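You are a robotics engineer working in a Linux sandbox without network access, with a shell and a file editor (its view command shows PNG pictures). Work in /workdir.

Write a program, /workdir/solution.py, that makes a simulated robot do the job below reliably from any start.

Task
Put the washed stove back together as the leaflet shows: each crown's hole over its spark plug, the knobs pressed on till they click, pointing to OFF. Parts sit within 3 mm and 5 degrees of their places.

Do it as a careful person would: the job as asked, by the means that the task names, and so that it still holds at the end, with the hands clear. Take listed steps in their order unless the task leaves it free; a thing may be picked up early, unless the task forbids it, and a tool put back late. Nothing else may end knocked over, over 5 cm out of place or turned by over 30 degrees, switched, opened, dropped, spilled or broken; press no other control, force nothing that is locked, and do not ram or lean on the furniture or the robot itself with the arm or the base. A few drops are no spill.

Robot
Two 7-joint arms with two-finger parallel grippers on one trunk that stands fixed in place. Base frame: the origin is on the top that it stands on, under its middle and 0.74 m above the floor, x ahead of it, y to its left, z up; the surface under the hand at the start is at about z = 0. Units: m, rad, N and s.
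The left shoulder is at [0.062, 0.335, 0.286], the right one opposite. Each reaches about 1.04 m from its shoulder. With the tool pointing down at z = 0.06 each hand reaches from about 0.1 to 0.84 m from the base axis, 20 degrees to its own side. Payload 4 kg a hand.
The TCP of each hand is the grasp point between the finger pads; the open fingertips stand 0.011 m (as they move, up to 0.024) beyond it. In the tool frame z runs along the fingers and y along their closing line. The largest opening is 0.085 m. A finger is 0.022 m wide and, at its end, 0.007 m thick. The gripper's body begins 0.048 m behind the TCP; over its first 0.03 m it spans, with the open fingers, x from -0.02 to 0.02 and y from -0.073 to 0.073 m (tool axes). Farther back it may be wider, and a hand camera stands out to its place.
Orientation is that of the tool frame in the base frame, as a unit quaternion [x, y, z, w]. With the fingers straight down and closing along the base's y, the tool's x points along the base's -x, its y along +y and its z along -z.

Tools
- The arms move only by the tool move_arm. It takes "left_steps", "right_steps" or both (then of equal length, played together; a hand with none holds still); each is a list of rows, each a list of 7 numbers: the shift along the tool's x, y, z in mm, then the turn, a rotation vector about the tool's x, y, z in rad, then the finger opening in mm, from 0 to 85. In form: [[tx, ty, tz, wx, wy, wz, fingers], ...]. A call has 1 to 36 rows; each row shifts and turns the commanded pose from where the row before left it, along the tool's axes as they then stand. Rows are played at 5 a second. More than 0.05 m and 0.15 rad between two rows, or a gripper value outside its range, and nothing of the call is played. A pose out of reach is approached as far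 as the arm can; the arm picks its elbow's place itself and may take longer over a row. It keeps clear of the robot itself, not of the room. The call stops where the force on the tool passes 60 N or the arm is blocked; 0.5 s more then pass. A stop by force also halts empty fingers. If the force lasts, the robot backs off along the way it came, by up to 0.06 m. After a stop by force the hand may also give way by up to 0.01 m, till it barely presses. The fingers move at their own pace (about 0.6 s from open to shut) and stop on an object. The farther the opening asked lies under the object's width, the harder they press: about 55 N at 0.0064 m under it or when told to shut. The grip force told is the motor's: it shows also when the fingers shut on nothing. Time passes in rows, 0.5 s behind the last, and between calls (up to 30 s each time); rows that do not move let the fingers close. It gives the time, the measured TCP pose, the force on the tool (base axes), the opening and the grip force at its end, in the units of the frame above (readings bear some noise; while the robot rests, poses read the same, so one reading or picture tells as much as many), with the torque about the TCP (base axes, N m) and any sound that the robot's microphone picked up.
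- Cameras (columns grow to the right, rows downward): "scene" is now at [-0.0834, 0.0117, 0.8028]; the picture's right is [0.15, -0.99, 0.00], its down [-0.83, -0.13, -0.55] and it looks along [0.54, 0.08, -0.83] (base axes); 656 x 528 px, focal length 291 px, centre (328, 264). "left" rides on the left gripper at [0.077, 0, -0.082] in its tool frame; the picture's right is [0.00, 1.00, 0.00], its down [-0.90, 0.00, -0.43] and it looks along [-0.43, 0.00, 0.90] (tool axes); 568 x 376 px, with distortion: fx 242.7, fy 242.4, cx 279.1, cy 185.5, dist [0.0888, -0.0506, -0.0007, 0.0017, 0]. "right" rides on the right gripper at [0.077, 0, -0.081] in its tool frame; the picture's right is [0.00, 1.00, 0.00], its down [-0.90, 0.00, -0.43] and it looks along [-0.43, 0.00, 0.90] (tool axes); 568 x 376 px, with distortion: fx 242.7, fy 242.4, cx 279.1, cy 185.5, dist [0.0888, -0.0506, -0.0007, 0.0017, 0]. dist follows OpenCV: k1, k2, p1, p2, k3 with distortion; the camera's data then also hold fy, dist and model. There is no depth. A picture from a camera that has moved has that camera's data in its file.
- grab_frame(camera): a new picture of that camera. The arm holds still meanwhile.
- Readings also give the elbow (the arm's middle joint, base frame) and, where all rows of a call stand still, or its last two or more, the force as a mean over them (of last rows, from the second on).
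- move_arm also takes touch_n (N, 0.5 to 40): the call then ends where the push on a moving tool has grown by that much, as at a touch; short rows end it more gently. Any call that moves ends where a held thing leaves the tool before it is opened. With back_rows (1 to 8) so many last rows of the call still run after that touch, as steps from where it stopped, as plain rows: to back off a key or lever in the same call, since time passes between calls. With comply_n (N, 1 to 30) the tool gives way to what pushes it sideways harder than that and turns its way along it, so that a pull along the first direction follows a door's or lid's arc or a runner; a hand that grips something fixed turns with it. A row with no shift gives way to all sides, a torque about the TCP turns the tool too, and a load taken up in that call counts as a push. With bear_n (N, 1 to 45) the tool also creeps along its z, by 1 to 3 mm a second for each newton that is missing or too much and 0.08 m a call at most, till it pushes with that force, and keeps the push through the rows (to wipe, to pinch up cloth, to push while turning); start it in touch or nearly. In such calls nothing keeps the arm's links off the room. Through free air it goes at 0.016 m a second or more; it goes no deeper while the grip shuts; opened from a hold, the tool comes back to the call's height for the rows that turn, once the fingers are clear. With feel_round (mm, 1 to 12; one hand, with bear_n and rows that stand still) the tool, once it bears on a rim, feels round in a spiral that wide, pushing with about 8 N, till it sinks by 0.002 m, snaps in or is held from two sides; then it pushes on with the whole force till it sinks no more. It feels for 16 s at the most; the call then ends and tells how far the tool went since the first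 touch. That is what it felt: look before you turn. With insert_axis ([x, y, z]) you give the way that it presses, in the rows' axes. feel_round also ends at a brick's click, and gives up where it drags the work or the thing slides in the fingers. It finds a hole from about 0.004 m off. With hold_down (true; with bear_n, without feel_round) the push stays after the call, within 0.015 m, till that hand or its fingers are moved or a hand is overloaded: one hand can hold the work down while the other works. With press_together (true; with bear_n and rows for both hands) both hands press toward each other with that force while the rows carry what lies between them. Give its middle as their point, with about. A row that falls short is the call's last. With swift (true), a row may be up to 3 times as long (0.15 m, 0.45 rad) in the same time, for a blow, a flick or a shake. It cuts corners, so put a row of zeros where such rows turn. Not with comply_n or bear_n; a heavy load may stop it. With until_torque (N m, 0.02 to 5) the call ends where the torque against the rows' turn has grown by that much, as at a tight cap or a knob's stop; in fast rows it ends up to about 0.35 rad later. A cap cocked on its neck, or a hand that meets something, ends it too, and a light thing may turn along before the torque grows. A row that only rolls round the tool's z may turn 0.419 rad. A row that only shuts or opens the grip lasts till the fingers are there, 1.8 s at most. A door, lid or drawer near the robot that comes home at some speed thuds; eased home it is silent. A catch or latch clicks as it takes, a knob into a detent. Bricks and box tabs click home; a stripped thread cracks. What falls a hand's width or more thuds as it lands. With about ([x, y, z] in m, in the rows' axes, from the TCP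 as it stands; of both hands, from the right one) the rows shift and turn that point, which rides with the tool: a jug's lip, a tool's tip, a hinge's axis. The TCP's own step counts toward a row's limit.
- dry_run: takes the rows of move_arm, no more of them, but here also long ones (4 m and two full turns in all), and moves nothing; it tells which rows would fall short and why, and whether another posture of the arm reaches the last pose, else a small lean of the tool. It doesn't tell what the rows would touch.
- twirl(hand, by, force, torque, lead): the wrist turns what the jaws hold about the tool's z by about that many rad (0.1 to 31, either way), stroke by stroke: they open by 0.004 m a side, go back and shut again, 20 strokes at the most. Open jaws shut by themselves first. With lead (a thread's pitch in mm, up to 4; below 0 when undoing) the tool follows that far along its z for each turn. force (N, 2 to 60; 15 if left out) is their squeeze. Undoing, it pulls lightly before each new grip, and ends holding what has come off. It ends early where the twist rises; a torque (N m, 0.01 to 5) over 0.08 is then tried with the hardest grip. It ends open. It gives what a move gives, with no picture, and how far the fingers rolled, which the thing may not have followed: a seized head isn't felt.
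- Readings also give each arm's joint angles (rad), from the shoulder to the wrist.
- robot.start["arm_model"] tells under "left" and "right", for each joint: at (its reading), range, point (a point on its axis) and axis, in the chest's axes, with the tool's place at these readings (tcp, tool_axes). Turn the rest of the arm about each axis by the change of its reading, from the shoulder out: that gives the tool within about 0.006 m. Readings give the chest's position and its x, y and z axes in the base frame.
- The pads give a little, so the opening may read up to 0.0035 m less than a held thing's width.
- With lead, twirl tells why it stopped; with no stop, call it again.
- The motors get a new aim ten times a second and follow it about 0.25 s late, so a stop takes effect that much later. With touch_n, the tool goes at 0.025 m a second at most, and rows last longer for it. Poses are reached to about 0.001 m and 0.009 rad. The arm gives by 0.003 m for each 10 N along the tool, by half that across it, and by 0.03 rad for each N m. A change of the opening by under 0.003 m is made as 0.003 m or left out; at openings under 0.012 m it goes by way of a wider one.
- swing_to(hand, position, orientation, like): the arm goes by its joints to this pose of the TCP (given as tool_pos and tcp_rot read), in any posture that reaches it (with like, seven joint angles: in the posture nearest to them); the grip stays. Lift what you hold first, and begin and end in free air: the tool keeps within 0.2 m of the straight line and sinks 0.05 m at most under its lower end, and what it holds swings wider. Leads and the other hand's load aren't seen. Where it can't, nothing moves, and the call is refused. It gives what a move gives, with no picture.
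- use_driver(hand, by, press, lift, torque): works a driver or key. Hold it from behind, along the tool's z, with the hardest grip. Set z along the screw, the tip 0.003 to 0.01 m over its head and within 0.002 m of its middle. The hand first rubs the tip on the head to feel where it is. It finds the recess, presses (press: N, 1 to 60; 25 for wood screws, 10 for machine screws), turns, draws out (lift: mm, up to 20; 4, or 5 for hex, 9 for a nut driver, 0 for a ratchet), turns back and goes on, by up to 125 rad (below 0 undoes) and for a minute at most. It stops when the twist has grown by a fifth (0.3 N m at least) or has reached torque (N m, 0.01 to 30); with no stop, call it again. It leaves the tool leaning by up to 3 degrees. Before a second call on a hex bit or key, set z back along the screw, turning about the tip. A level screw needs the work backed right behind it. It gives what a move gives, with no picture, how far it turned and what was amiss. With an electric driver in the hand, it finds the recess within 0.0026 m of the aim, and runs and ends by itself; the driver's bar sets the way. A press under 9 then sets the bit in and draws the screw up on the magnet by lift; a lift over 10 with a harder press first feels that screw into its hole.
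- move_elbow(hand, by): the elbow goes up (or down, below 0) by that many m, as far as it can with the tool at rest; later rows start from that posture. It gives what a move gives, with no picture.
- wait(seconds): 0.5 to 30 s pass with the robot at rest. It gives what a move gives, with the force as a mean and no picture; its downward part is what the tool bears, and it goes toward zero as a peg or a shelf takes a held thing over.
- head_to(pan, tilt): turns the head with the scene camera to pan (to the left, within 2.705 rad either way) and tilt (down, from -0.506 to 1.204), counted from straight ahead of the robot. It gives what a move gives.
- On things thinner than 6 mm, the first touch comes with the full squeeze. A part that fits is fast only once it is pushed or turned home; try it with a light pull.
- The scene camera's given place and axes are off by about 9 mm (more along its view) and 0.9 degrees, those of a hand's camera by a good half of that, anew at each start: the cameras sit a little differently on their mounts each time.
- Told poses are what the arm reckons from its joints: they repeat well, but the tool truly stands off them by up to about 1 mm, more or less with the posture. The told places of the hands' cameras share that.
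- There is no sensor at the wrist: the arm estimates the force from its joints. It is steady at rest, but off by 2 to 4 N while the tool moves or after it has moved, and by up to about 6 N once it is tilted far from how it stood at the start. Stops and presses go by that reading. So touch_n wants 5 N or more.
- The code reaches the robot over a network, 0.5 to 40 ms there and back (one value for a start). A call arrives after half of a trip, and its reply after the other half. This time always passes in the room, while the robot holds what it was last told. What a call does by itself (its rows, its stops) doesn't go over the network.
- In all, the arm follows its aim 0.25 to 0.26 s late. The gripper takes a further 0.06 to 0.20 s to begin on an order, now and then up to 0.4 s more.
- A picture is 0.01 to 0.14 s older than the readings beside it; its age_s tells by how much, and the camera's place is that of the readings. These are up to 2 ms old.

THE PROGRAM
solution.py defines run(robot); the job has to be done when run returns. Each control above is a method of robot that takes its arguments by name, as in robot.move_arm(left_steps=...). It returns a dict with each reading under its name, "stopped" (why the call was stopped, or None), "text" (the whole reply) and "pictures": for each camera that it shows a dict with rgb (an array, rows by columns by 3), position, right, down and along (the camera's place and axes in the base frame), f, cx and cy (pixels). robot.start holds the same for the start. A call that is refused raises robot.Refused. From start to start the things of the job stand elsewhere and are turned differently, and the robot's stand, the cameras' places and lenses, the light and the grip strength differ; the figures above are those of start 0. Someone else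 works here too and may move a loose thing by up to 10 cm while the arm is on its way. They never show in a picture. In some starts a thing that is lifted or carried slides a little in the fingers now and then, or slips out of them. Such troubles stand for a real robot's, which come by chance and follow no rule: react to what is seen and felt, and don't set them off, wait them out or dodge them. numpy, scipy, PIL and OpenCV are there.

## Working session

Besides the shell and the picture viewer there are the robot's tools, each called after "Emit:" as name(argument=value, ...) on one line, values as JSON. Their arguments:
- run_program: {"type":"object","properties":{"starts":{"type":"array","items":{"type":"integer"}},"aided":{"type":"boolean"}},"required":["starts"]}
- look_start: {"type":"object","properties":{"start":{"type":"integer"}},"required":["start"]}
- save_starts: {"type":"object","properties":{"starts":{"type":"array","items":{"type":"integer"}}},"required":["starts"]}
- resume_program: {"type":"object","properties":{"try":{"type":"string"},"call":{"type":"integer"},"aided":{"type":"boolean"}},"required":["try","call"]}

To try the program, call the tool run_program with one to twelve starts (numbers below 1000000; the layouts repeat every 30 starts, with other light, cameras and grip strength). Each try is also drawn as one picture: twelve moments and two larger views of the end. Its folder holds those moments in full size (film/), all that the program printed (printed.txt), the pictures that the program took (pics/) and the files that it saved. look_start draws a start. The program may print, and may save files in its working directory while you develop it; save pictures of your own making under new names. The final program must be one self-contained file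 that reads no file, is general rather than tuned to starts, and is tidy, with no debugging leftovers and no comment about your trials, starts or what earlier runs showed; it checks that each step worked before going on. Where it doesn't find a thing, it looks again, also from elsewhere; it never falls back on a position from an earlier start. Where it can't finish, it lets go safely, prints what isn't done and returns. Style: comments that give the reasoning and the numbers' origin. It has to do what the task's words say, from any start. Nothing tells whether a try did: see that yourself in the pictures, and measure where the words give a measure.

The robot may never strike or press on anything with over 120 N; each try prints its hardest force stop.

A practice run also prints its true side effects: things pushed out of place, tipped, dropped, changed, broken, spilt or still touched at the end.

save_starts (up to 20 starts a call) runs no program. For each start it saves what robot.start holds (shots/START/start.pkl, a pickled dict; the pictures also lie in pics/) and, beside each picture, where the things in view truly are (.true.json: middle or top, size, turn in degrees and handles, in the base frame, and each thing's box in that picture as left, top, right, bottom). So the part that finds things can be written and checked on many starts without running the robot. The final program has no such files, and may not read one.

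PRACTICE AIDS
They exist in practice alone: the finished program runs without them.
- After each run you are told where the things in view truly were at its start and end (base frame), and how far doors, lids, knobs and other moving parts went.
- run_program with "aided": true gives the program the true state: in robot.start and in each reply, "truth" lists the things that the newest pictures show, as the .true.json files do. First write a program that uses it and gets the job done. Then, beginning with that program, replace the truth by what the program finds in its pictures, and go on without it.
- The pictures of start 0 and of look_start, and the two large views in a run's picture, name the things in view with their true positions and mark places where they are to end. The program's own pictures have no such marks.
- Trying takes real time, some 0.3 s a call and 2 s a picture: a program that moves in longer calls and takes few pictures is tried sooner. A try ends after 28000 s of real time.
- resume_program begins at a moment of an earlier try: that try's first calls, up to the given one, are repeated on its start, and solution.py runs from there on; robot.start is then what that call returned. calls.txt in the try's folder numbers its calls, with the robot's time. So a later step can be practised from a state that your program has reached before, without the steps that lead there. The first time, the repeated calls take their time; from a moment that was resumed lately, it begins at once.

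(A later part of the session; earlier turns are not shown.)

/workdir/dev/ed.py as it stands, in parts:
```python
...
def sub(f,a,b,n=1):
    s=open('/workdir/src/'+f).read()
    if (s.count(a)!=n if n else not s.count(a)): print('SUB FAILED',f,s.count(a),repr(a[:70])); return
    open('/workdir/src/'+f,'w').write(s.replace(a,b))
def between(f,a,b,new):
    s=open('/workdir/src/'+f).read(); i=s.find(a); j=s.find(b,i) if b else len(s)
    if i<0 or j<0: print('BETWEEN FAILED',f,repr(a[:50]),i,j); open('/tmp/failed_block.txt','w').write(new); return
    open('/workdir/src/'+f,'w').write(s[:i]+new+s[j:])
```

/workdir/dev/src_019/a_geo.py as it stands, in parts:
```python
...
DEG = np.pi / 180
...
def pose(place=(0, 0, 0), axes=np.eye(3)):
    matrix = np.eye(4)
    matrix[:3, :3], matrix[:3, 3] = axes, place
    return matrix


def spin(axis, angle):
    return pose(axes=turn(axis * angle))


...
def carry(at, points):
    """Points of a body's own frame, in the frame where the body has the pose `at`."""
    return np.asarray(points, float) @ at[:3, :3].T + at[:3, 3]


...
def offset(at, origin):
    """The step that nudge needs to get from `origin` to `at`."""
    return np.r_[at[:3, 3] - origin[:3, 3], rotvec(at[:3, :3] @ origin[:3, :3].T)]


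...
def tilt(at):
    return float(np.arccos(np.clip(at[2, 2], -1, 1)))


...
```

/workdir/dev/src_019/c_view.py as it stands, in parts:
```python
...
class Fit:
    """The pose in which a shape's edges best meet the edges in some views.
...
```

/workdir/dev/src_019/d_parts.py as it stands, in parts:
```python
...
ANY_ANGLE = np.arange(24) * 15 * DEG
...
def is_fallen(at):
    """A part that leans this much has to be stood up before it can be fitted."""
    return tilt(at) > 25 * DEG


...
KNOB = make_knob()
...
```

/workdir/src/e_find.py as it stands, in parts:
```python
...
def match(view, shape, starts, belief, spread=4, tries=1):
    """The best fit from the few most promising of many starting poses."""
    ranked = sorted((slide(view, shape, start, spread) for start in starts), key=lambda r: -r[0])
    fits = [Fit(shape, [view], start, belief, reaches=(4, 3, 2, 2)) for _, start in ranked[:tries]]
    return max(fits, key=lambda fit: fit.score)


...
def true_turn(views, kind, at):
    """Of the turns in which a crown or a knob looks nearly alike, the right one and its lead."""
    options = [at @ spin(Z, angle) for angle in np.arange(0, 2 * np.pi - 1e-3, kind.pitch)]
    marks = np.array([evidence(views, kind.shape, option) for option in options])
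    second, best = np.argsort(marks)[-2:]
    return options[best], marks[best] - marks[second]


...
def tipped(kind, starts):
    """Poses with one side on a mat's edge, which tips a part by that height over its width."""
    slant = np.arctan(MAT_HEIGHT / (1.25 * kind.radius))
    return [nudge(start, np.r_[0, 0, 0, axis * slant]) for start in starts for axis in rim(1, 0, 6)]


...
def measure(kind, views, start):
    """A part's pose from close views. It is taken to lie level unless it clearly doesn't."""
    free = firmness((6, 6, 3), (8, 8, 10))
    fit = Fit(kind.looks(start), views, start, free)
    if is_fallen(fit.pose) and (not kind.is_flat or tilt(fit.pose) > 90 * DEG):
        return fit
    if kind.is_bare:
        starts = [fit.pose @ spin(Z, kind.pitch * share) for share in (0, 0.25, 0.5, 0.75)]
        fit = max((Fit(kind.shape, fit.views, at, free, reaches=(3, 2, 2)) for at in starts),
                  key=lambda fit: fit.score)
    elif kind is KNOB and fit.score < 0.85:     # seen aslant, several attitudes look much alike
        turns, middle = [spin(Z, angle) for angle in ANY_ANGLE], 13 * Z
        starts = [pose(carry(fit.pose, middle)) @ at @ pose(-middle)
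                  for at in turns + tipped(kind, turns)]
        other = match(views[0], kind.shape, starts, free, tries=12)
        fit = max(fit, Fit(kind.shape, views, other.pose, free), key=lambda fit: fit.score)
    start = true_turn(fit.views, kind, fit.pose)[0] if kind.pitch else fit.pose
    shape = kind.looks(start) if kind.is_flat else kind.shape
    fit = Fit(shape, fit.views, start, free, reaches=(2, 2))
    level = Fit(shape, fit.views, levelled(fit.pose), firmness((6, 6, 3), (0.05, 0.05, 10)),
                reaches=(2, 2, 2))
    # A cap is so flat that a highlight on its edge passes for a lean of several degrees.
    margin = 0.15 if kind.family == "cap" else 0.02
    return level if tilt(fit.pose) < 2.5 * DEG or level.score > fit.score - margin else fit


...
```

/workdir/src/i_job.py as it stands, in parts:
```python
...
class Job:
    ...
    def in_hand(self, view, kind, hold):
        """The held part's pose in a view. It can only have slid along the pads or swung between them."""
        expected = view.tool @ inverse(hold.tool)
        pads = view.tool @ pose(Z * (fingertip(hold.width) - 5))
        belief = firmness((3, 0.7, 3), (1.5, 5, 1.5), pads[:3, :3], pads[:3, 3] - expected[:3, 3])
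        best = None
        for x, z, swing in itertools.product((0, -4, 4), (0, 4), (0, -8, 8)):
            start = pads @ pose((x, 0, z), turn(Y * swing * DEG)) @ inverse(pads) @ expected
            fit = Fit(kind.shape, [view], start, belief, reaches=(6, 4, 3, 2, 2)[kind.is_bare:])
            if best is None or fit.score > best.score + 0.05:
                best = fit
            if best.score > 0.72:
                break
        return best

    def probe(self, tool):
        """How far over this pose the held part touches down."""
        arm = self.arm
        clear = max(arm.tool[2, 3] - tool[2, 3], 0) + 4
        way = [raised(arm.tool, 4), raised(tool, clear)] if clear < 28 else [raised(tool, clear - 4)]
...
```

```bash
cd /workdir; cat src/f_arm.py src/g_plan.py
```

```text
# ------------------------------------------------------------------------------------ the arms

OPEN = 85.0
UPPER_ARM, FOREARM, WRIST = 420.5, 314.5, 309.5     # from joint to joint, by the arm's model
SHOULDER = np.array([62.0, 335.0, 286.0])
MISSED = np.repeat([6.0, 3 * DEG], 3)               # well over what a move is normally off by


class Setback(Exception):
    """Something did not go as planned; the step has to be begun again with a fresh look."""


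class Arm:
    """One arm with its hand camera.

    Every call starts from the measured pose. That way nothing is left over from a call that was
    stopped or that crept, where the commanded pose is not known.
    """

    def __init__(self, robot, name, side):
        self.robot, self.name, self.side = robot, name, side
        self.shoulder = SHOULDER * (1, side, 1)
        self.opening, self.mount_error, self.pictures = OPEN, np.eye(4), 0
        self.clicked = self.is_jammed = False
        self._read(robot.start)
        self.mount = inverse(self.tool) @ camera_pose(robot.start["pictures"][name])
        # Out to its own side, where it is in the way of neither the other arm nor the stove.
        self.rest = self.tool_at([side * 0.8, 360, 230, 0, 0, 0])
        # The middle lines of the head's mast and of the other arm, which mirrors this one at rest.
        self.neighbours = np.vstack([np.linspace((0, 0, 0), (0, 0, 800), 20),
                                     self.links(self.rest) * (1, -1, 1),
                                     np.linspace(self.shoulder * (1, -1, 0), self.shoulder * (1, -1, 1), 8)])

    def _read(self, reply):
        axes = Rotation.from_quat(reply[self.name + "_tcp_rot"]).as_matrix()
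        self.tool = pose(np.array(reply[self.name + "_tool_pos"]) * 1000, axes)
        self.width = reply[self.name + "_gripper_width"] * 1000
        self.elbow_height = reply[self.name + "_elbow"][2] * 1000

    def stance(self, tool):
        """A tool pose as the arm has to take it.

        That is the wrist's bearing and level distance from the shoulder, the TCP's height, and
        the tool's lean (2 numbers) and roll against that bearing. At roll 0 the camera is on
        the outer side, and the last joint is in the middle of its range.
        """
        out = tool[:3, 3] - WRIST * tool[:3, 2] - self.shoulder
        bearing = np.arctan2(out[1], out[0])
        hand = pose(axes=turn(-Z * bearing) @ tool[:3, :3] @ DOWN)
        return np.r_[bearing, np.hypot(*out[:2]), tool[2, 3], lean_of(hand[:3, 2])[:2],
                     wrap(heading(hand) - np.pi)]

    def tool_at(self, stance):
        bearing, reach, height, *lean, roll = stance
        axes = turn(Z * bearing) @ turn((*lean, 0)) @ turn(Z * (roll + np.pi)) @ DOWN
        place = self.shoulder + turn(Z * bearing) @ X * reach + WRIST * axes[:, 2]
        return pose((*place[:2], height), axes)

    def drawn_in(self, tool):
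        stance = self.stance(tool)
        stance[1] = min(stance[1], 360)
        return self.tool_at(stance)

    def elbow_up(self, tool):
        """The wrist's place and the elbow's highest place for it, both from the shoulder."""
        wrist = tool[:3, 3] - WRIST * tool[:3, 2] - self.shoulder
        span = np.linalg.norm(wrist)
        along = (span ** 2 + UPPER_ARM ** 2 - FOREARM ** 2) / (2 * span)
        upward = unit(Z - wrist * wrist[2] / span ** 2)
        return wrist, wrist / span * along + upward * np.sqrt(max(UPPER_ARM ** 2 - along ** 2, 0))

    def links(self, tool):
        """Points along the arm's middle line, from the shoulder to the gripper's housing."""
        wrist, elbow = self.elbow_up(tool)
        joints = [0 * wrist, elbow, wrist, wrist + tool[:3, 2] * (WRIST - 75)]
        return self.shoulder + np.linspace(joints[:-1], joints[1:], 8).reshape(-1, 3)

    def strain(self, tool):
        """How awkward it is to work at a pose and 70 mm over it; infinite if out of reach.

        The elbow's range keeps the wrist between 252 and 730 mm from the shoulder, the last
        joint ends at 175 degrees, the links are 92 mm thick, and a wrist that is nearly straight
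        has to spin for every move. Round the back of the head's mast there is no way out again.
        """
        bearing, reach, _, _, _, roll = self.stance(tool)
        wrist, elbow = self.elbow_up(tool)
        near, far = np.hypot(reach, max(wrist[2], 0)), np.hypot(reach, wrist[2] + 70)
        if near < 257 or far > 715 or abs(roll) > 145 * DEG or self.side * bearing < -100 * DEG:
            return np.inf
        room = cdist(self.links(tool), self.neighbours).min()
        if room < 140:
            return np.inf
        inward = np.cross(unit(wrist - elbow), tool[:3, 2]) @ unit(np.cross(Z, wrist))
        return ((roll / (90 * DEG)) ** 2 + max(270 - near, 0) / 8 + max(far - 620, 0) / 40
                + max(190 - room, 0) / 15 + max(0.15 - inward, 0) * 10)

    def aimed(self, point, distance, lean_out=0, lean_aside=0, roll=0):
        """The tool pose from which the camera looks at a point; angles in degrees."""
        bearing = np.arctan2(*(point - self.shoulder)[1::-1])
        tool = self.tool_at([bearing, 0, 0, lean_aside * DEG, lean_out * DEG, roll * DEG])
        return pose(point - carry(tool @ self.mount, Z * distance)) @ tool

    def route(self, stops, step, swing):
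        """Poses through the stops, at most `step` mm and `swing` rad apart.

        They run evenly in the stance, so they pass round the arm's foot and never carry the
        last joint over its end.
        """
        poses = []
        for start, end in zip(stops, stops[1:]):
            first, last = self.stance(start), self.stance(end)
            probe = [self.tool_at(stance) for stance in np.linspace(first, last, 9)]
            moves = np.array([offset(b, a) for a, b in zip(probe, probe[1:])]).reshape(-1, 2, 3)
            count = int(8 * (np.linalg.norm(moves, axis=2) / (step, swing)).max()) + 1
            poses += [self.tool_at(stance) for stance in np.linspace(first, last, count + 1)[1:]]
        return poses

    def _rows(self, poses):
        moves = [inverse(a) @ b for a, b in zip([self.tool, *poses], poses)]
        return [[*map(float, move[:3, 3]), *map(float, rotvec(move)), float(self.opening)]
                for move in moves]

    def can_reach(self, *stops):
        rows = self._rows(self.route([self.tool, *stops], 150, 0.6))
        reply = self.robot.dry_run(**{self.name + "_steps": rows[:36]})
        return "fall short" not in reply["text"]

    def play(self, poses, **options):
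        """Goes through the poses, one a row, and gives the last reply."""
        rows = self._rows(poses)
        for first in range(0, len(rows), 36):
            try:
                reply = self.robot.move_arm(**{self.name + "_steps": rows[first:first + 36]},
                                            **options)
            except self.robot.Refused as refusal:
                raise Setback(f"a move was refused: {refusal}") from refusal
            self._read(reply)
            self.clicked |= "snap" in reply["text"] or "click" in reply["text"]
            if "left the tool" in reply["text"]:
                raise Setback("it slipped out of the fingers")
            if reply["stopped"] or "out of reach" in reply["text"]:
                break
        return reply

    def glide(self, *stops, step=45, swing=0.14):
        """Moves through free air; a last row at rest lets the arm settle for a picture."""
        for way in (stops, stops[-1:]):
            reply = self.play(self.route([self.tool, *way], step, swing) + [stops[-1]])
            if reply["stopped"] or "out of reach" in reply["text"]:
                break
            # After a press, the first move is short by what the arm gave; the second makes it up.
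            if np.linalg.norm(offset(self.tool, stops[-1]) / MISSED) < 1:
                return
        self.is_jammed = True
        raise Setback(f"the {self.name} arm fell short")

    def feel(self, stops, step, force):
        """Moves slowly through the stops until the hand touches; tells whether it did."""
        return bool(self.play(self.route([self.tool, *stops], step, 0.03), touch_n=force)["stopped"])

    def press(self, force):
        """Pushes straight down, however the hand leans."""
        down = (-Z @ self.tool[:3, :3]).tolist()
        self.play([self.tool] * 10, bear_n=force, insert_axis=down)

    def grip(self, opening):
        self.opening = opening
        self.play([self.tool] * 2)

    def lift_elbow(self):
        """The elbow swings out near a joint's end and stays there, so it is put up again."""
        sunk = self.shoulder[2] + self.elbow_up(self.tool)[1][2] - self.elbow_height
        if sunk > 35:
            self._read(self.robot.move_elbow(hand=self.name, by=round(sunk / 1000, 3)))

    def unwind(self):
        """Goes to rest by its joints, into the plain posture that `stance` takes for granted.

        Such a swing may stray by 200 mm and sink by 50, so it is made well above the leaflet.
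        """
        self.is_jammed, lift = False, max(400 - self.tool[2, 3], 0)
        self.play([raised(self.tool, by) for by in np.linspace(0, lift, int(lift / 45) + 2)[1:]])
        high = raised(self.rest, 130)
        try:
            self._read(self.robot.swing_to(
                hand=self.name, position=(high[:3, 3] / 1000).tolist(),
                orientation=Rotation.from_matrix(high[:3, :3]).as_quat().tolist(),
                like=[-0.5, 0.1, 0.0, 1.6, 0.0, 1.4, 0.0]))
        except self.robot.Refused:
            self.play(self.route([self.tool, high], 45, 0.14))

    def look(self):
        """A new view. The told places of camera and tool disagree by about 1 mm, and moves go
        by the tool's, so the camera's place is reckoned from that too."""
        picture = self.robot.grab_frame(camera=self.name)["pictures"][self.name]
        place, self.pictures = (self.tool @ self.mount)[:3, 3] / 1000, self.pictures + 1
        return View({**picture, "position": place}, self.tool, self.width, self.mount_error)


# ------------------------------------------------------------------------------------- planning

# What stands round the stove, in its frame. The leaflet leans back from just behind the stove
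# to the wall; it is taken a little too large, since it isn't placed alike every time.
STOVE_TOP = corners((-168, 92), (-193, 217), [0])
LEAFLET = [corners((105 + 10 * i, 370), (-215, 240), (-PLATE_HEIGHT, 19.3 * i - 50)) for i in range(15)]
WALL = corners((370, 900), (-1500, 1500), (-PLATE_HEIGHT, 900))
# The robot keeps its hands 10 mm off its own feet.
COLUMNS = [rim(57, 330, 16) + foot for foot in FEET]
SPARE = 14.0            # how much wider than a part the fingers open for it


def cloud(solids):
    """The solids' corners, and points on the lines between them."""
    points = [a + (b - a) * share
              for solid in solids for a, b in itertools.combinations(solid, 2)
              for share in np.linspace(0, 1, int(np.linalg.norm(b - a) / 12) + 2)]
    return np.unique(np.round(np.array(points) / 3), axis=0) * 3


@functools.cache
def hand_cloud(opening):
    """Points on the finger pads, and on the rest of the hand, in the tool frame."""
    fingers = finger_solids(opening)
    housing = corners((-38, 38), (-40, 40), (-150, -75))
    wrist = corners((-48, 80), (-50, 50), (-260, -150))
    joint = corners((-48, 48), (-50, 50), (-350, -260))
    camera = carry(pose((77, 0, -82), turn(Y * -0.445)), corners((-16, 16), (-16, 16), (-60, 3)))
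    return cloud(fingers[:4]), cloud([*fingers[4:], housing, wrist, joint, camera])


@functools.cache
def hand_walls(opening):
    """The faces of each solid of the fingers and the palm, as rows of normal and offset."""
    palm = corners((-20, 20), (-40, 40), (-75, -48))
    return [ConvexHull(solid).equations.T for solid in (*finger_solids(opening), palm)]


def is_in_the_way(kind, hold):
    """Whether the hand would meet the part elsewhere than with its pads, open or nearly shut."""
    points = carry(inverse(hold.tool), kind.whole.points)
    return any((points @ walls[:3] + walls[3]).max(1).min() < 0
               for spare in (2, SPARE) for walls in hand_walls(round(hold.width + spare)))


class Terrain:
    """How high things stand over the table: as they are, grown by 3 mm to each side, and by 12."""

    CELL, CELLS, CORNER = 3.0, (700, 500), np.array([-450.0, -1050.0])

    def __init__(self, bodies):
        top = np.full(self.CELLS, -100, np.float32)
        solids = [carry(at, solid) for solids, at in bodies for solid in solids]
        for solid in sorted(solids, key=lambda solid: solid[:, 2].max()):
            cv2.fillConvexPoly(top, cv2.convexHull(self._cells(solid)), float(solid[:, 2].max()))
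        self.tops = np.dstack([cv2.dilate(top, cv2.getStructuringElement(cv2.MORPH_ELLIPSE, (n, n)))
                               for n in (1, 3, 9)])

    def _cells(self, points):
        return ((points[:, :2] - self.CORNER) / self.CELL).round().astype(np.int32)

    def clearance(self, points, floor=-100):
        """How far the points could sink, by each of the three maps."""
        columns, rows = self._cells(points).clip(0, np.array(self.CELLS[::-1]) - 1).T
        return (points[:, 2:] - np.maximum(self.tops[rows, columns], floor)).min(0)


# A hold is a grip with the tool's pose in the part's frame, and the hand's pitch against the
# part's own upright. A goal is a pose to bring a part to, with the place on the stove that it
# fills, or None if it is only put down to be taken anew.
Hold = namedtuple("Hold", "tool width pitch cost")
Goal = namedtuple("Goal", "pose place cost")
Plan = namedtuple("Plan", "cost arm hold start goal")


def holds(kind, at, anyhow):
    """Each grip, with the hand upright or leaning about its closing line.

    Near an arm's foot only a leaning hand reaches down. Its pads still lie flat on the part,
    but one corner hangs lower, so the part is taken nearer to that corner. `anyhow` admits the
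    grips and leans that will do for moving a part, though not for fitting it.
    """
    fallen = is_fallen(at)
    up, steepest = (at[2, :3], 65 * DEG) if anyhow else (Z, 41 * DEG)
    on_stand = MAT_HEIGHT + 4 < at[2, 3] < RAIL_HEIGHT + 3 and tilt(at) < 3 * DEG
    ground = -np.inf if on_stand else min((kind.hull @ up).min(), 0) + 0.8
    for grip in kind.grips + kind.other_grips * anyhow:
        floor = ground if fallen else max(ground, grip.lowest)
        for upright, swing in itertools.product(grip.axes, range(-176, 177, 8)):
            axes = upright @ turn(Y * swing * DEG)
            rise_x, rise_y, rise_z = up @ axes
            lean, pitch = np.arccos(np.clip([-rise_z, -axes[2, 2]], -1, 1))
            if lean > steepest or abs(rise_y) > 0.75:
                continue
            aside = 10.5 * rise_x
            hang = (11 - abs(aside)) * abs(rise_x) + (grip.width / 2 + SPARE) * abs(rise_y)
            depth = min(grip.depth, (grip.point @ up - floor - hang) / -rise_z)
            cost = grip.cost + (grip.depth - depth) / 3 + 8 * abs(rise_y)
            cost += (lean / (30 * DEG)) ** 2 + askew(pitch, 45 * DEG) if anyhow else leaning(pitch)
            between_pads = pose((-aside, 0, fingertip(grip.width) - depth))
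            hold = Hold(pose(grip.point, axes) @ inverse(between_pads), grip.width, pitch, cost)
            if depth > -1 and not (anyhow and is_in_the_way(kind, hold)):
                yield hold


def leaning(pitch):
    return (pitch / (16 * DEG)) ** 2


def askew(pitch, lean):
    """The cost of letting a part go at the slant that is left when the hand leans that far."""
    return (max(pitch - lean, 0) / (18 * DEG)) ** 2


def alike(at, period):
    """The poses in which a part with this period is the same as in `at`."""
    return [at @ spin(Z, angle) for angle in np.arange(0, 2 * np.pi - 1e-3, period or 15 * DEG)]


def drawn_out(kind, tool):
    """The tool pose in which the fingers are clear of a part that tips toward them."""
    return backed(tool, 1.3 * kind.radius + 15)


def effort(arm, hold, at, terrain, with_pads):
    """The cost of having the open hand on a part; infinite if it doesn't get there."""
    tool = at @ hold.tool
    cost = arm.strain(tool)
    if cost == np.inf:
        return cost
    pads, rest = hand_cloud(round(hold.width + SPARE))
    room = terrain.clearance(carry(tool, rest), RAIL_HEIGHT)
    if with_pads:
        # The hand comes down by touch, so heights may be off. Shut, it must catch nothing else.
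        room = np.minimum(room + (3, 0, 0), terrain.clearance(carry(tool, pads)) + 2.5)
        shut = hand_cloud(round(hold.width - 3))[0]
        room[0] = min(room[0], terrain.clearance(carry(tool, shut))[0] + 2.5)
    bare, close, wide = room
    return np.inf if bare < 0 else cost + 6 * (close < 0) + np.clip((5 - wide) / 3, 0, 3)


def takes(arms, kind, at, terrain, anyhow=False):
    """The ways to get hold of a part, as plans that have no goal yet, the easiest first."""
    turns, found = [at] if kind.period else alike(at, 0), []
    # A round part that stands upright offers the same holds however it is turned.
    for group in [[turned] for turned in turns] if anyhow else [turns]:
        for hold, arm in itertools.product(holds(kind, group[0], anyhow), arms):
            costs = [effort(arm, hold, turned, terrain, True) for turned in group]
            found.append(Plan(min(costs) + hold.cost, arm, hold, group[np.argmin(costs)], None))
    return sorted((take for take in found if take.cost < np.inf), key=lambda take: take.cost)


def plans(kind, ways, goals_for, terrain):
    """The easier ways to take a part, each with the goals that it reaches without letting go."""
    found, budget = [], 2500
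    for take in ways:
        goals = list(goals_for(take.hold))
        # A leaning hand sees less of what it holds, and presses a knob on less straight.
        aiming = (3 if kind is KNOB else 0.7) * leaning(take.hold.pitch)
        for goal in goals:
            cost = effort(take.arm, take.hold, goal.pose, terrain, False) + goal.cost
            cost += take.cost + aiming * bool(goal.place)
            if cost < np.inf and is_fallen(goal.pose):
                cost += take.arm.strain(drawn_out(kind, goal.pose @ take.hold.tool)) / 2
            found += [take._replace(cost=cost, goal=goal)] if cost < np.inf else []
        budget -= len(goals)
        if budget < (0 if found else -25000):
            break
    return sorted(found, key=lambda plan: plan.cost)


def set_aside(spots):
    """Goals that put an upright part down, turned any way."""
    return [Goal(pose(spot) @ spin(Z, angle), None, 0) for spot in spots for angle in ANY_ANGLE[::2]]


def stood_up(kind, spots, hold):
    """Goals that put a fallen part down as upright as the hand's lean allows.

    Let go at a slant, it drops onto its base, or onto its side for a second turn. The camera then
    hangs under the hand, so for a steep slant it may pay to let go a little over the ground.
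    """
    for lean in np.arange(30 * DEG, np.clip(hold.pitch + 10 * DEG, 31 * DEG, 81 * DEG), 10 * DEG):
        slant = max(hold.pitch - lean, 0)
        at = spin(unit(np.cross(Z, hold.tool[:3, 2])), slant)
        at = pose(-np.r_[carry(at, kind.hull).mean(0)[:2], kind.underside(at)]) @ at
        gaps = (0, 9, 18) if slant > 25 * DEG else (0,)
        for spot, angle, gap in itertools.product(spots, ANY_ANGLE[::2], gaps):
            cost = askew(hold.pitch, lean) + lean / (20 * DEG) + (gap / 8) ** 2
            yield Goal(pose(spot + Z * gap) @ spin(Z, angle) @ at, None, cost)
```

```bash
cd /workdir; cat src/h_scene.py; cat dev/build.sh; cat dev/harness.py; cat dev/t8.py; cat dev/t7.py; cat dev/t6.py
```

```text
# ------------------------------------------------------------------------- what is known so far

@dataclass(eq=False)
class Place:
    kind: Kind
    at: np.ndarray      # in the stove's frame


def leaflet_order():
    """The places to fill, step by step.

    Within a step the middle burner comes before the right one, so that no part is carried over
    another of its kind, and the left burner comes where it spares a change of arm.
    """
    def place(kind, size, angle=0.0, x=0.0):
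        return Place(kind, pose((x, BURNERS[size].y, kind.seat), turn(Z * angle)))

    left_first, left_last = ("large", "small", "medium"), ("small", "medium", "large")
    return [*(place(CROWNS[size], size, BURNERS[size].plug_angle) for size in left_last),
            place(RING, "large"),
            *(place(CAPS[size], size) for size in left_first),
            *(place(TRIVETS[size], size, 45 * DEG) for size in left_last),
            *(place(KNOB, size, x=STEM_X) for size in left_first)]


class Scene:
    """The stove, the places on it that are filled, and where the loose parts were last seen."""

    def __init__(self, stove):
        self.stove = stove
        self.places, self.filled, self.loose = leaflet_order(), [], []
        self.astray = {}        # for a kind with a part missing: the point where that last was
        self.overturned = set()     # the flat kinds that touch has shown to lie upside down
        self.vacated = []       # sightings of parts that have been taken away since
        self.letdowns = []      # the poses of sightings that came to nothing

    @property
    def empty(self):
        return [place for place in self.places if place not in self.filled]

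    def wanted(self, kind):
        return sum(place.kind is kind for place in self.empty)

    def known(self, kind):
        return [sighting for sighting in self.loose if sighting.kind is kind]

    def is_missing(self, kind):
        return self.wanted(kind) > sum(sighting.score > SURE for sighting in self.known(kind))

    def next_kind(self):
        """What the leaflet asks for next, unless another part lies on the stove in its way."""
        due = self.empty[0].kind
        strays = [s for s in self.loose if is_on_stove(s.pose) and s.kind is not due]
        return max(strays, key=lambda s: carry(s.pose, s.kind.hull)[:, 2].max()).kind if strays else due

    def over(self, place):
        """The filled places that shut a place in: the later ones on the same burner."""
        later = self.places[self.places.index(place) + 1:]
        return [other for other in later if other in self.filled and apart(other.at, place.at) < 1]

    def forget(self, part):
        self.loose = [other for other in self.loose if other is not part]

    def note(self, sightings):
        """Keeps the surest sightings: none within another, and no more of a kind than there are."""
        self.loose = []
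        for new in sorted(sightings, key=lambda sighting: -sighting.score):
            if len(self.known(new.kind)) < self.wanted(new.kind) and not any(
                    clash(new, other) for other in self.loose):
                self.loose.append(new)

    def discounted(self, sighting):
        """A sighting, made less sure by each like one that came to nothing. It is void where
        a part of that family has been fitted."""
        count = sum(apart(sighting.pose, at) < 15 and abs(tilt(sighting.pose) - tilt(at)) < 15 * DEG
                    for at in self.letdowns)
        is_fitted = any(place.kind.family == sighting.kind.family
                        and np.linalg.norm(offset(sighting.pose, self.stove @ place.at)[:3]) < 10
                        for place in self.filled)
        return sighting._replace(score=0 if is_fitted else sighting.score - 0.08 * count)

    def turn_over(self, kind):
        """Takes note that a flat part, which looks the same both ways, lies upside down."""
        flip = pose(Z * np.ptp(kind.hull[:, 2]) + Z * 2) @ spin(X, np.pi)
        self.loose = [s._replace(pose=s.pose @ flip) if s.kind is kind and s.pose[2, 2] > 0 else s
                      for s in self.loose]

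    def fitted(self):
        return [(place.kind.shape.solids, self.stove @ place.at) for place in self.filled]

    def terrain(self, but=None, columns=True):
        return Terrain([([STOVE_TOP, WALL, *LEAFLET, *STOVE.shape.solids], self.stove),
                        (COLUMNS if columns else [], np.eye(4)), *self.fitted(),
                        *(body(s) for s in self.loose if s is not but)])

    def spots(self, part, terrain):
        """Places with room to put a part down: between the stems, or where it or others lay.

        Nothing is known of the rest of the table. Rails and stands suit only the part that came
        from them, and level places come first.
        """
        kind, spots = part.kind, []
        if kind is self.empty[0].kind:
            spots += list(carry(self.stove, [(-118, 66, 0), (-118, -60, 0)]))
        for old in sorted([*self.vacated[::-1], part], key=lambda old: tilt(old.pose) > 3 * DEG):
            height = max(old.kind.underside(old.pose), 0)
            if height < (RAIL_HEIGHT if old.kind is kind else MAT_HEIGHT) + 3:
                spots.append(np.r_[carry(old.pose, old.kind.hull).mean(0)[:2], height])
        room = np.vstack([rim(radius, 3, 48) for radius in np.arange(kind.radius + 4, 0, -8)])
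        roomy = [spot for spot in spots if terrain.clearance(spot + room)[-1] > 0]
        return (roomy or [spot for spot in spots if terrain.clearance(spot + room)[0] > 0])[:5]

    def beside_stove(self, view):
        return view.without(([STOVE_TOP, np.vstack(LEAFLET)], self.stove), *self.fitted())

    def around(self, view, part):
        """What of a view can show this part."""
        others = [body(s) for s in self.loose
                  if s is not part and s.score > SURE and apart(s.pose, part.pose) < 150]
        if is_on_stove(part.pose):
            return view.without_outlines(*self.fitted(), *others)
        return self.beside_stove(view).without(*others)

    def update(self, view):
        """Checks the parts that a view should show, and looks in it for those that are missing."""
        kinds, kept, seen = [kind for kind in KINDS if self.wanted(kind)], [], []
        for old in self.loose:
            rest = self.around(view, old)
            new = follow(rest.without(*seen), old, kinds) if in_sight(rest, old) else old
            if new:
                kept.append(new._replace(score=max(new.score, (new.score + old.score) / 2)))
                seen.append(body(new))
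        self.note(kept)
        missing = list(filter(self.is_missing, kinds))
        rest = self.beside_stove(view).without(*(body(s) for s in self.loose if s.score > SURE))
        middle, reach = view.lift(view.centre, 0)[:2], 1.2 * view.pose[2, 3] + 50
        # The scan is for upright parts; one that has fallen over would give it a poor match.
        self.note(self.loose + [new for new in scan(rest, missing, (4, 14), middle, reach)
                                if new.score > SURE or new.kind not in self.astray])

    def unexplained(self, view, kind):
        """A view less the leaflet, the loose parts, and the outlines of all that is on the stove.

        A fitted crown is left out altogether when another is sought, as its teeth would pass.
        """
        stove = [([solid], self.stove) for solid in STOVE.shape.solids]
        rest = view.without(([np.vstack(LEAFLET)], self.stove), *map(body, self.loose),
                            *self.fitted() * kind.is_bare)
        return rest.without_outlines(*stove, *self.fitted())

    def search(self, kind, views, near):
        """The likeliest sighting of a part that has gone astray, beside the stove or on it."""
        views = [self.unexplained(view, kind) for view in views]
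        found = search(kind, [self.beside_stove(view) for view in views], [MAT_HEIGHT], near)
        found += search(kind, views, [PLATE_HEIGHT + 5, PLATE_HEIGHT + 30], near)
        return max(map(self.discounted, found), key=lambda sighting: sighting.score)

    def aligned(self, view, *in_front):
        """A view, set so that the stove stands in it where the scene has it.

        That takes out what the arm is off by in its present posture.
        """
        return view.moved(self.stove @ inverse(self.see_stove(view, *in_front)))

    def see_stove(self, view, *in_front):
        """The stove's pose in a view, so that it shares that view's errors with a part there."""
        return Fit(STOVE.shape, [view.without(*self.fitted(), *in_front)], self.stove,
                   firmness((2, 2, 0.7), (0.2, 0.2, 0.6))).pose


def clash(one, other):
    """Whether two sightings are of one thing. Of parts in a pile, each has edges of its own."""
    if np.linalg.norm(offset(one.pose, other.pose)[:3]) > min(one.kind.radius, other.kind.radius):
        return False
    if is_on_stove(one.pose) and is_on_stove(other.pose) and one.kind.family != other.kind.family:
        return False
    return (one.kind is other.kind
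            or confirm(one.view.without(body(other)), one.kind, one.pose).score < LIKELY)


def in_sight(view, sighting):
    """Whether a view shows nearly all round a part, from near enough and steeply enough."""
    kind, sight_line = sighting.kind, view.pose[:3, 3] - sighting.pose[:3, 3]
    outline = carry(sighting.pose, rim(kind.radius, kind.circles[0][1], 16))
    return (view.shows(outline).mean() > 0.7 and unit(sight_line)[2] > 0.45
            and np.linalg.norm(sight_line) < 480)


#!/bin/sh
# build.sh [clean | DROP-probability]
cd /workdir; cat src/*.py > solution.py
[ "$1" = clean ] || sed "s/^_DROP = .*/_DROP = ${1:-0.0}/" dev/harness.py >> solution.py
python3 -m py_compile solution.py && wc -l solution.py


# ======================= DEV HARNESS =======================
import pickle as _pk, sys as _sys, time as _time, traceback as _tb
np.set_printoptions(suppress=True, linewidth=200, precision=1)
_DROP = 0.0
_LOG = []; _DROPPED = []
_REC = []
def dbg(*a):
    _LOG.append(' '.join(str(x) for x in a))
def _p6(at):
    return f"[{at[0,3]:.1f} {at[1,3]:.1f} {at[2,3]:.1f} h{heading(at)/DEG:.1f} t{tilt(at)/DEG:.1f}]"
def _o6(a, b):
    o = offset(a, b); return f"({o[0]:.1f} {o[1]:.1f} {o[2]:.1f} | {o[3]/DEG:.1f} {o[4]/DEG:.1f} {o[5]/DEG:.1f})"
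class _Spy:
    def __init__(s, robot):
        s.r = robot; s.start = robot.start; s.Refused = robot.Refused; s.n = 0; s.truth = robot.start.get('truth') or []; s.t = 0
        _REC.append(('start', {}, {k: v for k, v in robot.start.items()}))
    carrying = False
    def inject(s, k):
        if not s.carrying: return False
        s.carrying = False
        key = 'left_steps' if 'left_steps' in k else 'right_steps'; rows = k[key]
        if len(rows) < 6 or _RNG.random() > _DROP: return False
        at = int(_RNG.integers(min(6, len(rows)-2), min(len(rows)-1, 19))); rows = [list(r) for r in rows[:at+2]]
        for r in rows[at-1:]: r[6] = min(85.0, s.held + 16)
        k[key] = rows; return True
    def __getattr__(s, name):
        def call(**k):
            s.n += 1
            fake = name == 'move_arm' and s.inject(k)
            try: r = getattr(s.r, name)(**k)
            except s.Refused as e:
                dbg(f'#{s.n} {name} REFUSED {e}'); _REC.append((name, k, str(e))); raise
            if fake: r['text'] += '\nINJECTED: the held thing left the tool'
            slim = {kk: v for kk, v in r.items() if kk != 'pictures'}
            slim['pictures'] = {c: {a: b for a, b in p.items() if a != 'rgb'} for c, p in (r.get('pictures') or {}).items()}
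            _REC.append((name, k, slim))
            s.t = r.get('t', s.t)
            if name == 'grab_frame':
                s.truth = r.get('truth') or []; dbg(f'#{s.n} pic {k["camera"]}')
            elif name == 'dry_run':
                if 'fall short' in r['text']: dbg(f'#{s.n} dry', r['text'][:260])
            else:
                h = k.get('hand') or ('left' if 'left_steps' in k else 'right')
                extra = [l[:150] for l in r['text'].split('\n') if not l.startswith(('t:', 'left_', 'right_', 'chest', 'head'))]
                opt = {a: b for a, b in k.items() if a in ('touch_n', 'bear_n', 'feel_round', 'by')}
                dbg(f"#{s.n} {name[:9]} {h[0]} t{r['t']} n{len(k.get(h+'_steps', []))}", opt or '', np.array(r[h+'_tool_pos'])*1000, 'F', r[h+'_contact_force'], 'w', round(r[h+'_gripper_width']*1000, 1), 'q', np.degrees(r[h+'_joint angles']).round().astype(int).tolist(), extra or '')
            return r
        return call
def _H(kind): return 8 if kind is RING else kind.hull[:,2].max()
def _tr(kind, at=None):
    T = [t for t in _SPY.truth if t['name'].replace('stove ', '') == kind.name or (kind is STOVE and t['name'] == 'table stove')]
    if not T: return ''
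    if at is not None: T.sort(key=lambda t: np.hypot(*(np.array(t['centre'][:2])*1000-at[:2, 3])))
    t = T[0]; yaw = t['yaw'] + (90 if kind in (KNOB, STOVE) else 45 if 'trivet' in kind.name else 0)
    if at is None: return f"TRUE {np.array(t['centre'])*1000} h{yaw} t{t['tilt']}"
    mid = carry(at, (-32.3, 12.0, -19.7) if kind is STOVE else Z*_H(kind)/2)
    return f"ERR {mid-np.array(t['centre'])*1000} dh {wrap(heading(at)-yaw*DEG, kind.period or 1e-9)/DEG:.1f} tilt {tilt(at)/DEG:.1f}/{t['tilt']}"
def _wrap(owner, name, after):
    f = owner[name] if isinstance(owner, dict) else getattr(owner, name)
    def g(*a, **k):
        r = f(*a, **k)
        try: after(r, *a, **k)
        except Exception: dbg('LOGERR', _tb.format_exc()[-300:])
        return r
    if isinstance(owner, dict): owner[name] = g
    else: setattr(owner, name, g)
_wrap(globals(), 'calibrate', lambda r, sights: dbg('  CALIB n', len(sights), [round(f.score, 2) for _, f in sights], _o6(r[0], np.eye(4)), _p6(r[1]), _tr(STOVE, r[1])))
_wrap(globals(), 'measure', lambda r, kind, views, start, **k: dbg('  MEASURE', kind.name, len(views), _p6(r.pose), f's{r.score:.2f} n{r.count}', _tr(kind, r.pose), 'from', _o6(r.pose, start)))
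_ls = lambda s, view=None: '; '.join(f"{'*' if view and x.view.told is view.told else ''}{x.kind.name} {x.pose[:3,3].round().astype(int).tolist()} {x.score:.2f}" + (f' t{tilt(x.pose)/DEG:.0f}' if tilt(x.pose) > .1 else '') for x in s.loose)
_wrap(Scene, 'update', lambda r, s, view, **k: dbg('  LOOSE', _ls(s, view)))
_wrap(Job, 'seek', lambda r, s, kind, point: dbg('  SEEK', kind.name, point, '->', [(_p6(x.pose), round(x.score, 2), _tr(kind, x.pose)) for x in s.scene.known(kind)], _tr(kind)))
_wrap(Scene, 'see_stove', lambda r, s, view, *a: dbg('  STOVE', _o6(r, s.stove)))
_wrap(globals(), 'measure_seated', lambda r, kind, views, seat: dbg('  INSEAT', kind.name, len(views), f's{r.score:.2f} n{r.count}', _o6(r.pose, seat)))
_wrap(Job, 'in_hand', lambda r, s, view, kind, hold: dbg('  INHAND', kind.name, _o6(inverse(view.tool)@r.pose, inverse(hold.tool)), f's{r.score:.2f} n{r.count}', _tr(kind, r.pose)))
_pl = lambda p: f"c{p.cost:.1f} {p.arm.name} pitch {p.hold.pitch/DEG:.0f} w{p.hold.width} roll {p.arm.stance(p.start@p.hold.tool)[5]/DEG:.0f}->{p.arm.stance(p.goal.pose@p.hold.tool)[5]/DEG:.0f} goal {_p6(p.goal.pose)} {'' if p.goal.place else 'STOPOVER'}"
_wrap(Job, 'choose', lambda r, s, part, arms: dbg('  PLAN', part.kind.name, len(r), r and _pl(r[0])))
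_wrap(Job, 'feasible', lambda r, s, o: r is o[0] or dbg('  OTHER PLAN', _pl(r)))
_wrap(Job, 'probe', lambda r, s, tool: dbg('  PROBE', _o6(s.arm.tool, tool), f'h {r:.2f}'))
def _seated(r, s, place, view):
    ts = [t for t in _SPY.truth if t['name'] == 'table stove']; at = s.scene.stove @ place.at
    if ts: at = pose(np.r_[np.array(ts[0]['centre'][:2])*1000, PLATE_HEIGHT], turn(Z*heading(s.scene.stove))) @ pose((32.3, -12, 0)) @ place.at
    dbg('  SEATED', r, place.kind.name, _tr(place.kind, at))
_wrap(Job, 'check', _seated)
def _before(name, text):
    f = getattr(Job, name)
    def g(s, *a): dbg(text(s, *a)); return f(s, *a)
    setattr(Job, name, g)
_before('move', lambda s, kind: f'===== {kind.name} t{_SPY.t}')
_before('audit', lambda s: f'===== AUDIT t{_SPY.t}')
_SKIP = _DROP > 0.45
if _SKIP:   # data gathering: a part that can't be had is skipped
    _assemble = Job.assemble; ATTEMPTS = 7; PICTURES = 9999
    def _asm(s):
        while s.scene.empty:
            _assemble(s)
            if s.scene.empty:
                p = s.scene.empty[0]; dbg('!! SKIP', p.kind.name); s.scene.places.remove(p); s.scene.astray.pop(p.kind, None); s.is_upset = False
                for q in s.scene.empty:
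                    if apart(q.at, p.at) < 1 and q.kind.family != 'trivet': s.scene.places.remove(q)
    Job.assemble = _asm
_bring = Job.bring
def _br(s, kind, plan, at):
    _SPY.carrying = bool(plan.goal.place) and at is plan.goal.pose and (plan.goal.place not in _DROPPED or not _SKIP); _DROPPED.append(plan.goal.place); _SPY.held = plan.hold.width; return _bring(s, kind, plan, at)
Job.bring = _br
_LOOKS = []
_look = Arm.look
def _spy_look(arm):
    v = _look(arm); fr = _sys._getframe(1); st = []; kind = plan = sc = None
    while fr:
        st.append(fr.f_code.co_name); L = fr.f_locals; kind = kind or L.get('kind'); plan = plan or L.get('plan'); sc = sc or getattr(L.get('self'), 'scene', None); fr = fr.f_back
    _LOOKS.append(dict(call=_SPY.n, hand=arm.name, tool=arm.tool, width=arm.width, mount=arm.mount_error, told=v.told, stack=[x for x in st if x != 'g'][:5], kind=kind and kind.name, truth=_SPY.truth,
        stove=sc and sc.stove, filled=sc and [(p.kind.name, p.at) for p in sc.filled], loose=sc and [(s.kind.name, s.pose, s.score) for s in sc.loose],
        hold=plan and plan.hold.tool, pitch=plan and plan.hold.pitch, goal=plan and plan.goal.pose))
    return v
Arm.look = _spy_look
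_print = print
def _save():
    open('log.txt', 'w').write('\n'.join(_LOG)+'\n'); _pk.dump(_REC, open('rec.pkl', 'wb')); _pk.dump(_LOOKS, open('looks.pkl', 'wb'))
def print(*a):
    dbg('!!', *a); _print(*a)
    if getattr(_SPY.r, 'offline', None) is not True: _save()
_run = run
def run(robot):
    global _SPY, _RNG
    _SPY = _Spy(robot); _RNG = np.random.default_rng(int(robot.start['pictures']['left']['rgb'].sum()))
    try: _run(_SPY)
    except Exception: dbg(_tb.format_exc()); _print(_tb.format_exc()[-600:])
    finally:
        if getattr(robot, 'offline', None) is not True:
            open('log.txt', 'w').write('\n'.join(_LOG)+'\n'); _pk.dump(_REC, open('rec.pkl', 'wb')); _pk.dump(_LOOKS, open('looks.pkl', 'wb'))
from lib import *
import os
G=load('abcdefghi'); DEG=np.pi/180; globals().update({k:G[k] for k in 'Fit firmness spin Z'.split()})
for run in sorted(r for r in os.listdir('/workdir/runs') if r>='015' and os.path.exists(f'/workdir/runs/{r}/looks.pkl')):
  for l in looks(run):
    if l['stack'][0]=='fit_in' and 'crown' in l['kind'] and l['truth'] and l['width']>10:
        k=kind_of(G,l['kind']); v=view_of(G,l); T=[x for x in true_parts(G,l) if x[0] is k]
        if not T: continue
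        f=G['Job'].in_hand(None,v,k,G['Hold'](l['hold'],k.grips[0].width,0,0)); dh=G['wrap'](G['heading'](f.pose)-G['heading'](T[0][1]))/DEG
        g,lead=G['true_turn']([v],k,f.pose); dh2=G['wrap'](G['heading'](g)-G['heading'](T[0][1]))/DEG
        if abs(dh)>2 or abs(dh2)>2: print(run,l['call'],k.name,f's{f.score:.2f} dh{dh:.1f} -> {dh2:.1f} lead {lead:.1f}')
from lib import *
G=load('abcdefgh'); K=G['KNOB']; DEG=np.pi/180; globals().update({k:G[k] for k in 'Fit firmness spin Z nudge levelled rim match tilt true_turn'.split()}); ims=[]
for run,c in [('015_start35',204),('017_start34',625),('017_start37',697),('017_start43',563),('018_start67',507),('019_start42',218),('019_start44',211),('019_start97',216)]:
    l=next(l for l in looks(run) if l['call']==c); sc=scene_of(G,l); tip=G['carry'](l['tool'],(0,0,90)); P=[s for s in sc.loose if s.kind is K]; T=[x for x in true_parts(G,l) if x[0] is K]
    s=min(P,key=lambda s:np.linalg.norm(s.pose[:3,3]-tip)); k,at,t=min(T,key=lambda x:G['apart'](x[1],s.pose))
    v=sc.around(view_of(G,l),s); f=G['measure'](K,[v],G['confirm'](v,K,s.pose).pose); t0=time.time()
    mid=G['carry'](f.pose,Z*13); flat=G['pose'](mid)
    starts=[nudge(flat@spin(Z,a*DEG),np.r_[0,0,0,ax*20*DEG])@G['pose'](-13*Z) for a in range(0,360,20) for ax in [0*Z,*rim(1,0,6)]]
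    g=match(v,K.shape,starts,firmness((6,6,3),(8,8,10)),tries=8); g=Fit(K.shape,[v],true_turn([v],K,g.pose)[0],firmness((6,6,3),(8,8,10)),reaches=(2,2))
    d=lambda f:f"s{f.score:.2f} dh{G['wrap'](G['heading'](f.pose)-G['heading'](at))/DEG:.0f} t{tilt(f.pose)/DEG:.0f}/{t}"
    print(run,c,d(f),'|',d(g),f'{time.time()-t0:.1f}s'); ims.append(draw(G,v,[(K.shape,g.pose)],crop=(mid,32),size=240,gamma=.55))
sheet(ims,8)
"""knob measures: replays the first close look of every knob approach"""
from lib import *
import os,re
G=load('abcdefgh'); K=G['KNOB']; DEG=np.pi/180; n=bad=0
for run in sorted(r for r in os.listdir('/workdir/runs') if r>='015' and os.path.exists(f'/workdir/runs/{r}/looks.pkl')):
    A=looks(run)
    for l,nx in zip(A,A[1:]):
        if 'look_closely' in l['stack'] and l['kind']=='knob' and l['truth'] and nx['stack'][0]=='approach':
            sc=scene_of(G,l); tip=G['carry'](l['tool'],(0,0,90)); P=[s for s in sc.loose if s.kind is K]; T=[x for x in true_parts(G,l) if x[0] is K]
            if not P or not T: continue
            s=min(P,key=lambda s:np.linalg.norm(s.pose[:3,3]-tip)); k,at,t=min(T,key=lambda x:G['apart'](x[1],s.pose))
            if G['apart'](at,s.pose)>20 or t>28: continue
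            v=sc.around(view_of(G,l),s); f=G['measure'](K,[v],G['confirm'](v,K,s.pose).pose); dh=G['wrap'](G['heading'](f.pose)-G['heading'](at))/DEG; n+=1
            if abs(dh)>5 or abs(G['tilt'](f.pose)/DEG-t)>6: bad+=1; print(run,l['call'],f's{f.score:.2f} dh{dh:.0f} t{G["tilt"](f.pose)/DEG:.0f}/{t}')
print(n,bad)
```

```bash
cd /workdir/dev; cat ed.py; export OMP_NUM_THREADS=1; python3 - <<'E'
from ed import *
sub('i_job','''            if best.score > 0.72:
                break
        return best
''','''            if best.score > 0.72:
                break
        if kind.is_bare:    # turned by a whole tooth, a crown fits nearly as well
            start = true_turn([view], kind, best.pose)[0]
            if np.linalg.norm(offset(start, best.pose)[3:]) < 1.5 * kind.pitch:
                best = Fit(kind.shape, [view], start, belief, reaches=(2, 2))
        return best
''')
E
grep -n "true_turn" ../src/*.py
```

```text
def _rw(f,fn):
    s=open('/workdir/src/'+f).read(); open('/workdir/src/'+f,'w').write(fn(s) or s)
def sub(f,a,b,n=1):
    s=open('/workdir/src/'+f).read()
    if (s.count(a)!=n if n else not s.count(a)): print('SUB FAILED',f,s.count(a),repr(a[:70])); return
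    open('/workdir/src/'+f,'w').write(s.replace(a,b))
def between(f,a,b,new):
    s=open('/workdir/src/'+f).read(); i=s.find(a); j=s.find(b,i) if b else len(s)
    if i<0 or j<0: print('BETWEEN FAILED',f,repr(a[:50]),i,j); open('/tmp/failed_block.txt','w').write(new); return
    open('/workdir/src/'+f,'w').write(s[:i]+new+s[j:])
../src/e_find.py:46:def true_turn(views, kind, at):
../src/e_find.py:263:    start = true_turn(fit.views, kind, fit.pose)[0] if kind.pitch else fit.poseTraceback (most recent call last):
  File "<stdin>", line 2, in <module>
  File "/workdir/dev/ed.py", line 4, in sub
    s=open('/workdir/src/'+f).read()
      ~~~~^^^^^^^^^^^^^^^^^^^
FileNotFoundError: [Errno 2] No such file or directory: '/workdir/src/i_job'
```

```bash
cd /workdir/dev; export OMP_NUM_THREADS=1; python3 - <<'E'
from ed import *
sub('i_job.py','''            if best.score > 0.72:
                break
        return best
''','''            if best.score > 0.72:
                break
        if kind.is_bare:    # turned by a whole tooth, a crown fits nearly as well
            start = true_turn([view], kind, best.pose)[0]
            best = Fit(kind.shape, [view], start, belief, reaches=(2, 2))
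        return best
''')
sub('e_find.py','''        other = match(views[0], kind.shape, starts, free, tries=12)
        fit = max(fit, Fit(kind.shape, views, other.pose, free), key=lambda fit: fit.score)
''','''        other = match(views[0], kind.shape, starts, free, tries=12)
        fit = max((Fit(kind.shape, views, true_turn(views, kind, at)[0], free, reaches=(3, 2, 2))
                   for at in (fit.pose, other.pose)), key=lambda fit: fit.score)
''')
E
(time python3 t8.py) 2>&1 | tail -8 & (time python3 t6.py) 2>&1 | tail -14; wait
```

```text
real	0m9.243s
user	0m8.531s
sys	0m0.320s
017_start34 625 s0.57 dh170 t35/26
017_start37 697 s0.74 dh-169 t13/22
018_start64 2447 s0.67 dh103 t20/0
018_start64 2473 s0.64 dh48 t24/25
018_start67 507 s0.63 dh180 t13/22
019_start42 218 s0.72 dh6 t27/24
019_start44 211 s0.63 dh-141 t25/24
019_start97 216 s0.82 dh-6 t21/22
144 8

real	0m10.713s
user	0m10.101s
sys	0m0.288s
```

```bash
cd /workdir/dev; export OMP_NUM_THREADS=1; python3 t7.py
```

```text
015_start35 204 s0.88 dh1 t0/0 | s0.90 dh2 t1/0 0.1s
017_start34 625 s0.57 dh170 t35/26 | s0.83 dh-1 t24/26 0.1s
017_start37 697 s0.74 dh-169 t13/22 | s0.74 dh40 t29/22 0.1s
017_start43 563 s0.91 dh0 t22/22 | s0.90 dh-1 t22/22 0.1s
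018_start67 507 s0.63 dh180 t13/22 | s0.79 dh6 t16/22 0.1s
019_start42 218 s0.72 dh6 t27/24 | s0.80 dh-1 t24/24 0.1s
019_start44 211 s0.63 dh-141 t25/24 | s0.79 dh1 t22/24 0.1s
019_start97 216 s0.82 dh-6 t21/22 | s0.70 dh153 t6/22 0.1s
```

View /workdir/m.png

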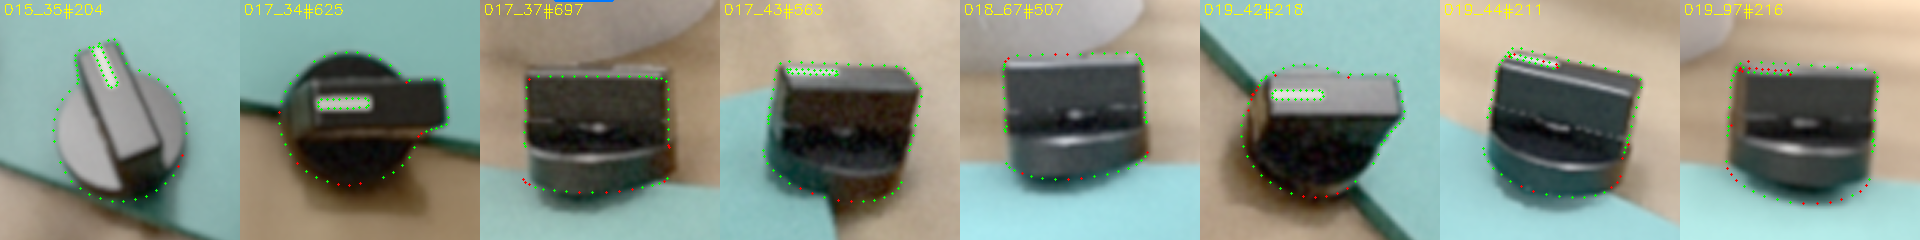

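```bash
cd /workdir/dev; export OMP_NUM_THREADS=1; python3 - <<'E'
from ed import *
between('e_find.py','''    if is_fallen(fit.pose) and (not kind.is_flat or tilt(fit.pose) > 90 * DEG):
        return fit
''','''    start = true_turn(fit.views, kind, fit.pose)[0] if kind.pitch else fit.pose
''','''    # On a mat's edge and seen aslant, a knob looks much alike in several attitudes.
    if kind is KNOB and fit.score < 0.85 and tilt(fit.pose) < 45 * DEG:
        turns, middle = [spin(Z, angle) for angle in ANY_ANGLE], 13 * Z
        starts = [pose(carry(fit.pose, middle)) @ at @ pose(-middle)
                  for at in turns + tipped(kind, turns)]
        other = match(views[0], kind.shape, starts, free, tries=12)
        fit = max((Fit(kind.shape, views, true_turn(views, kind, at)[0], free, reaches=(3, 2, 2))
                   for at in (fit.pose, other.pose)), key=lambda fit: fit.score)
    if is_fallen(fit.pose) and (not kind.is_flat or tilt(fit.pose) > 90 * DEG):
        return fit
    if kind.is_bare:
        starts = [fit.pose @ spin(Z, kind.pitch * share) for share in (0, 0.25, 0.5, 0.75)]
        fit = max((Fit(kind.shape, fit.views, at, free, reaches=(3, 2, 2)) for at in starts),
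                  key=lambda fit: fit.score)
''')
E
python3 t6.py; awk 'length>100{print FILENAME": "FNR": "length}' ../src/*.py
```

```text
017_start37 697 s0.74 dh-169 t13/22
018_start64 2447 s0.67 dh103 t20/0
018_start64 2473 s0.64 dh48 t24/25
018_start67 507 s0.63 dh180 t13/22
019_start44 211 s0.75 dh-169 t14/24
019_start97 216 s0.82 dh-6 t21/22
144 6
../src/d_parts.py: 102: 101
../src/d_parts.py: 109: 103
../src/e_find.py: 42: 104
../src/e_find.py: 75: 103
../src/e_find.py: 94: 105
../src/e_find.py: 217: 105
../src/f_arm.py: 32: 109
../src/f_arm.py: 159: 101
../src/g_plan.py: 6: 104
../src/g_plan.py: 174: 101
../src/h_scene.py: 54: 104
../src/i_job.py: 106: 102
../src/i_job.py: 172: 104
../src/i_job.py: 224: 102
../src/i_job.py: 225: 104
../src/i_job.py: 249: 101
../src/i_job.py: 253: 103
../src/i_job.py: 273: 102
../src/i_job.py: 311: 103
../src/i_job.py: 314: 105
../src/i_job.py: 335: 101
../src/i_job.py: 348: 101
../src/i_job.py: 428: 101
../src/i_job.py: 436: 102
```

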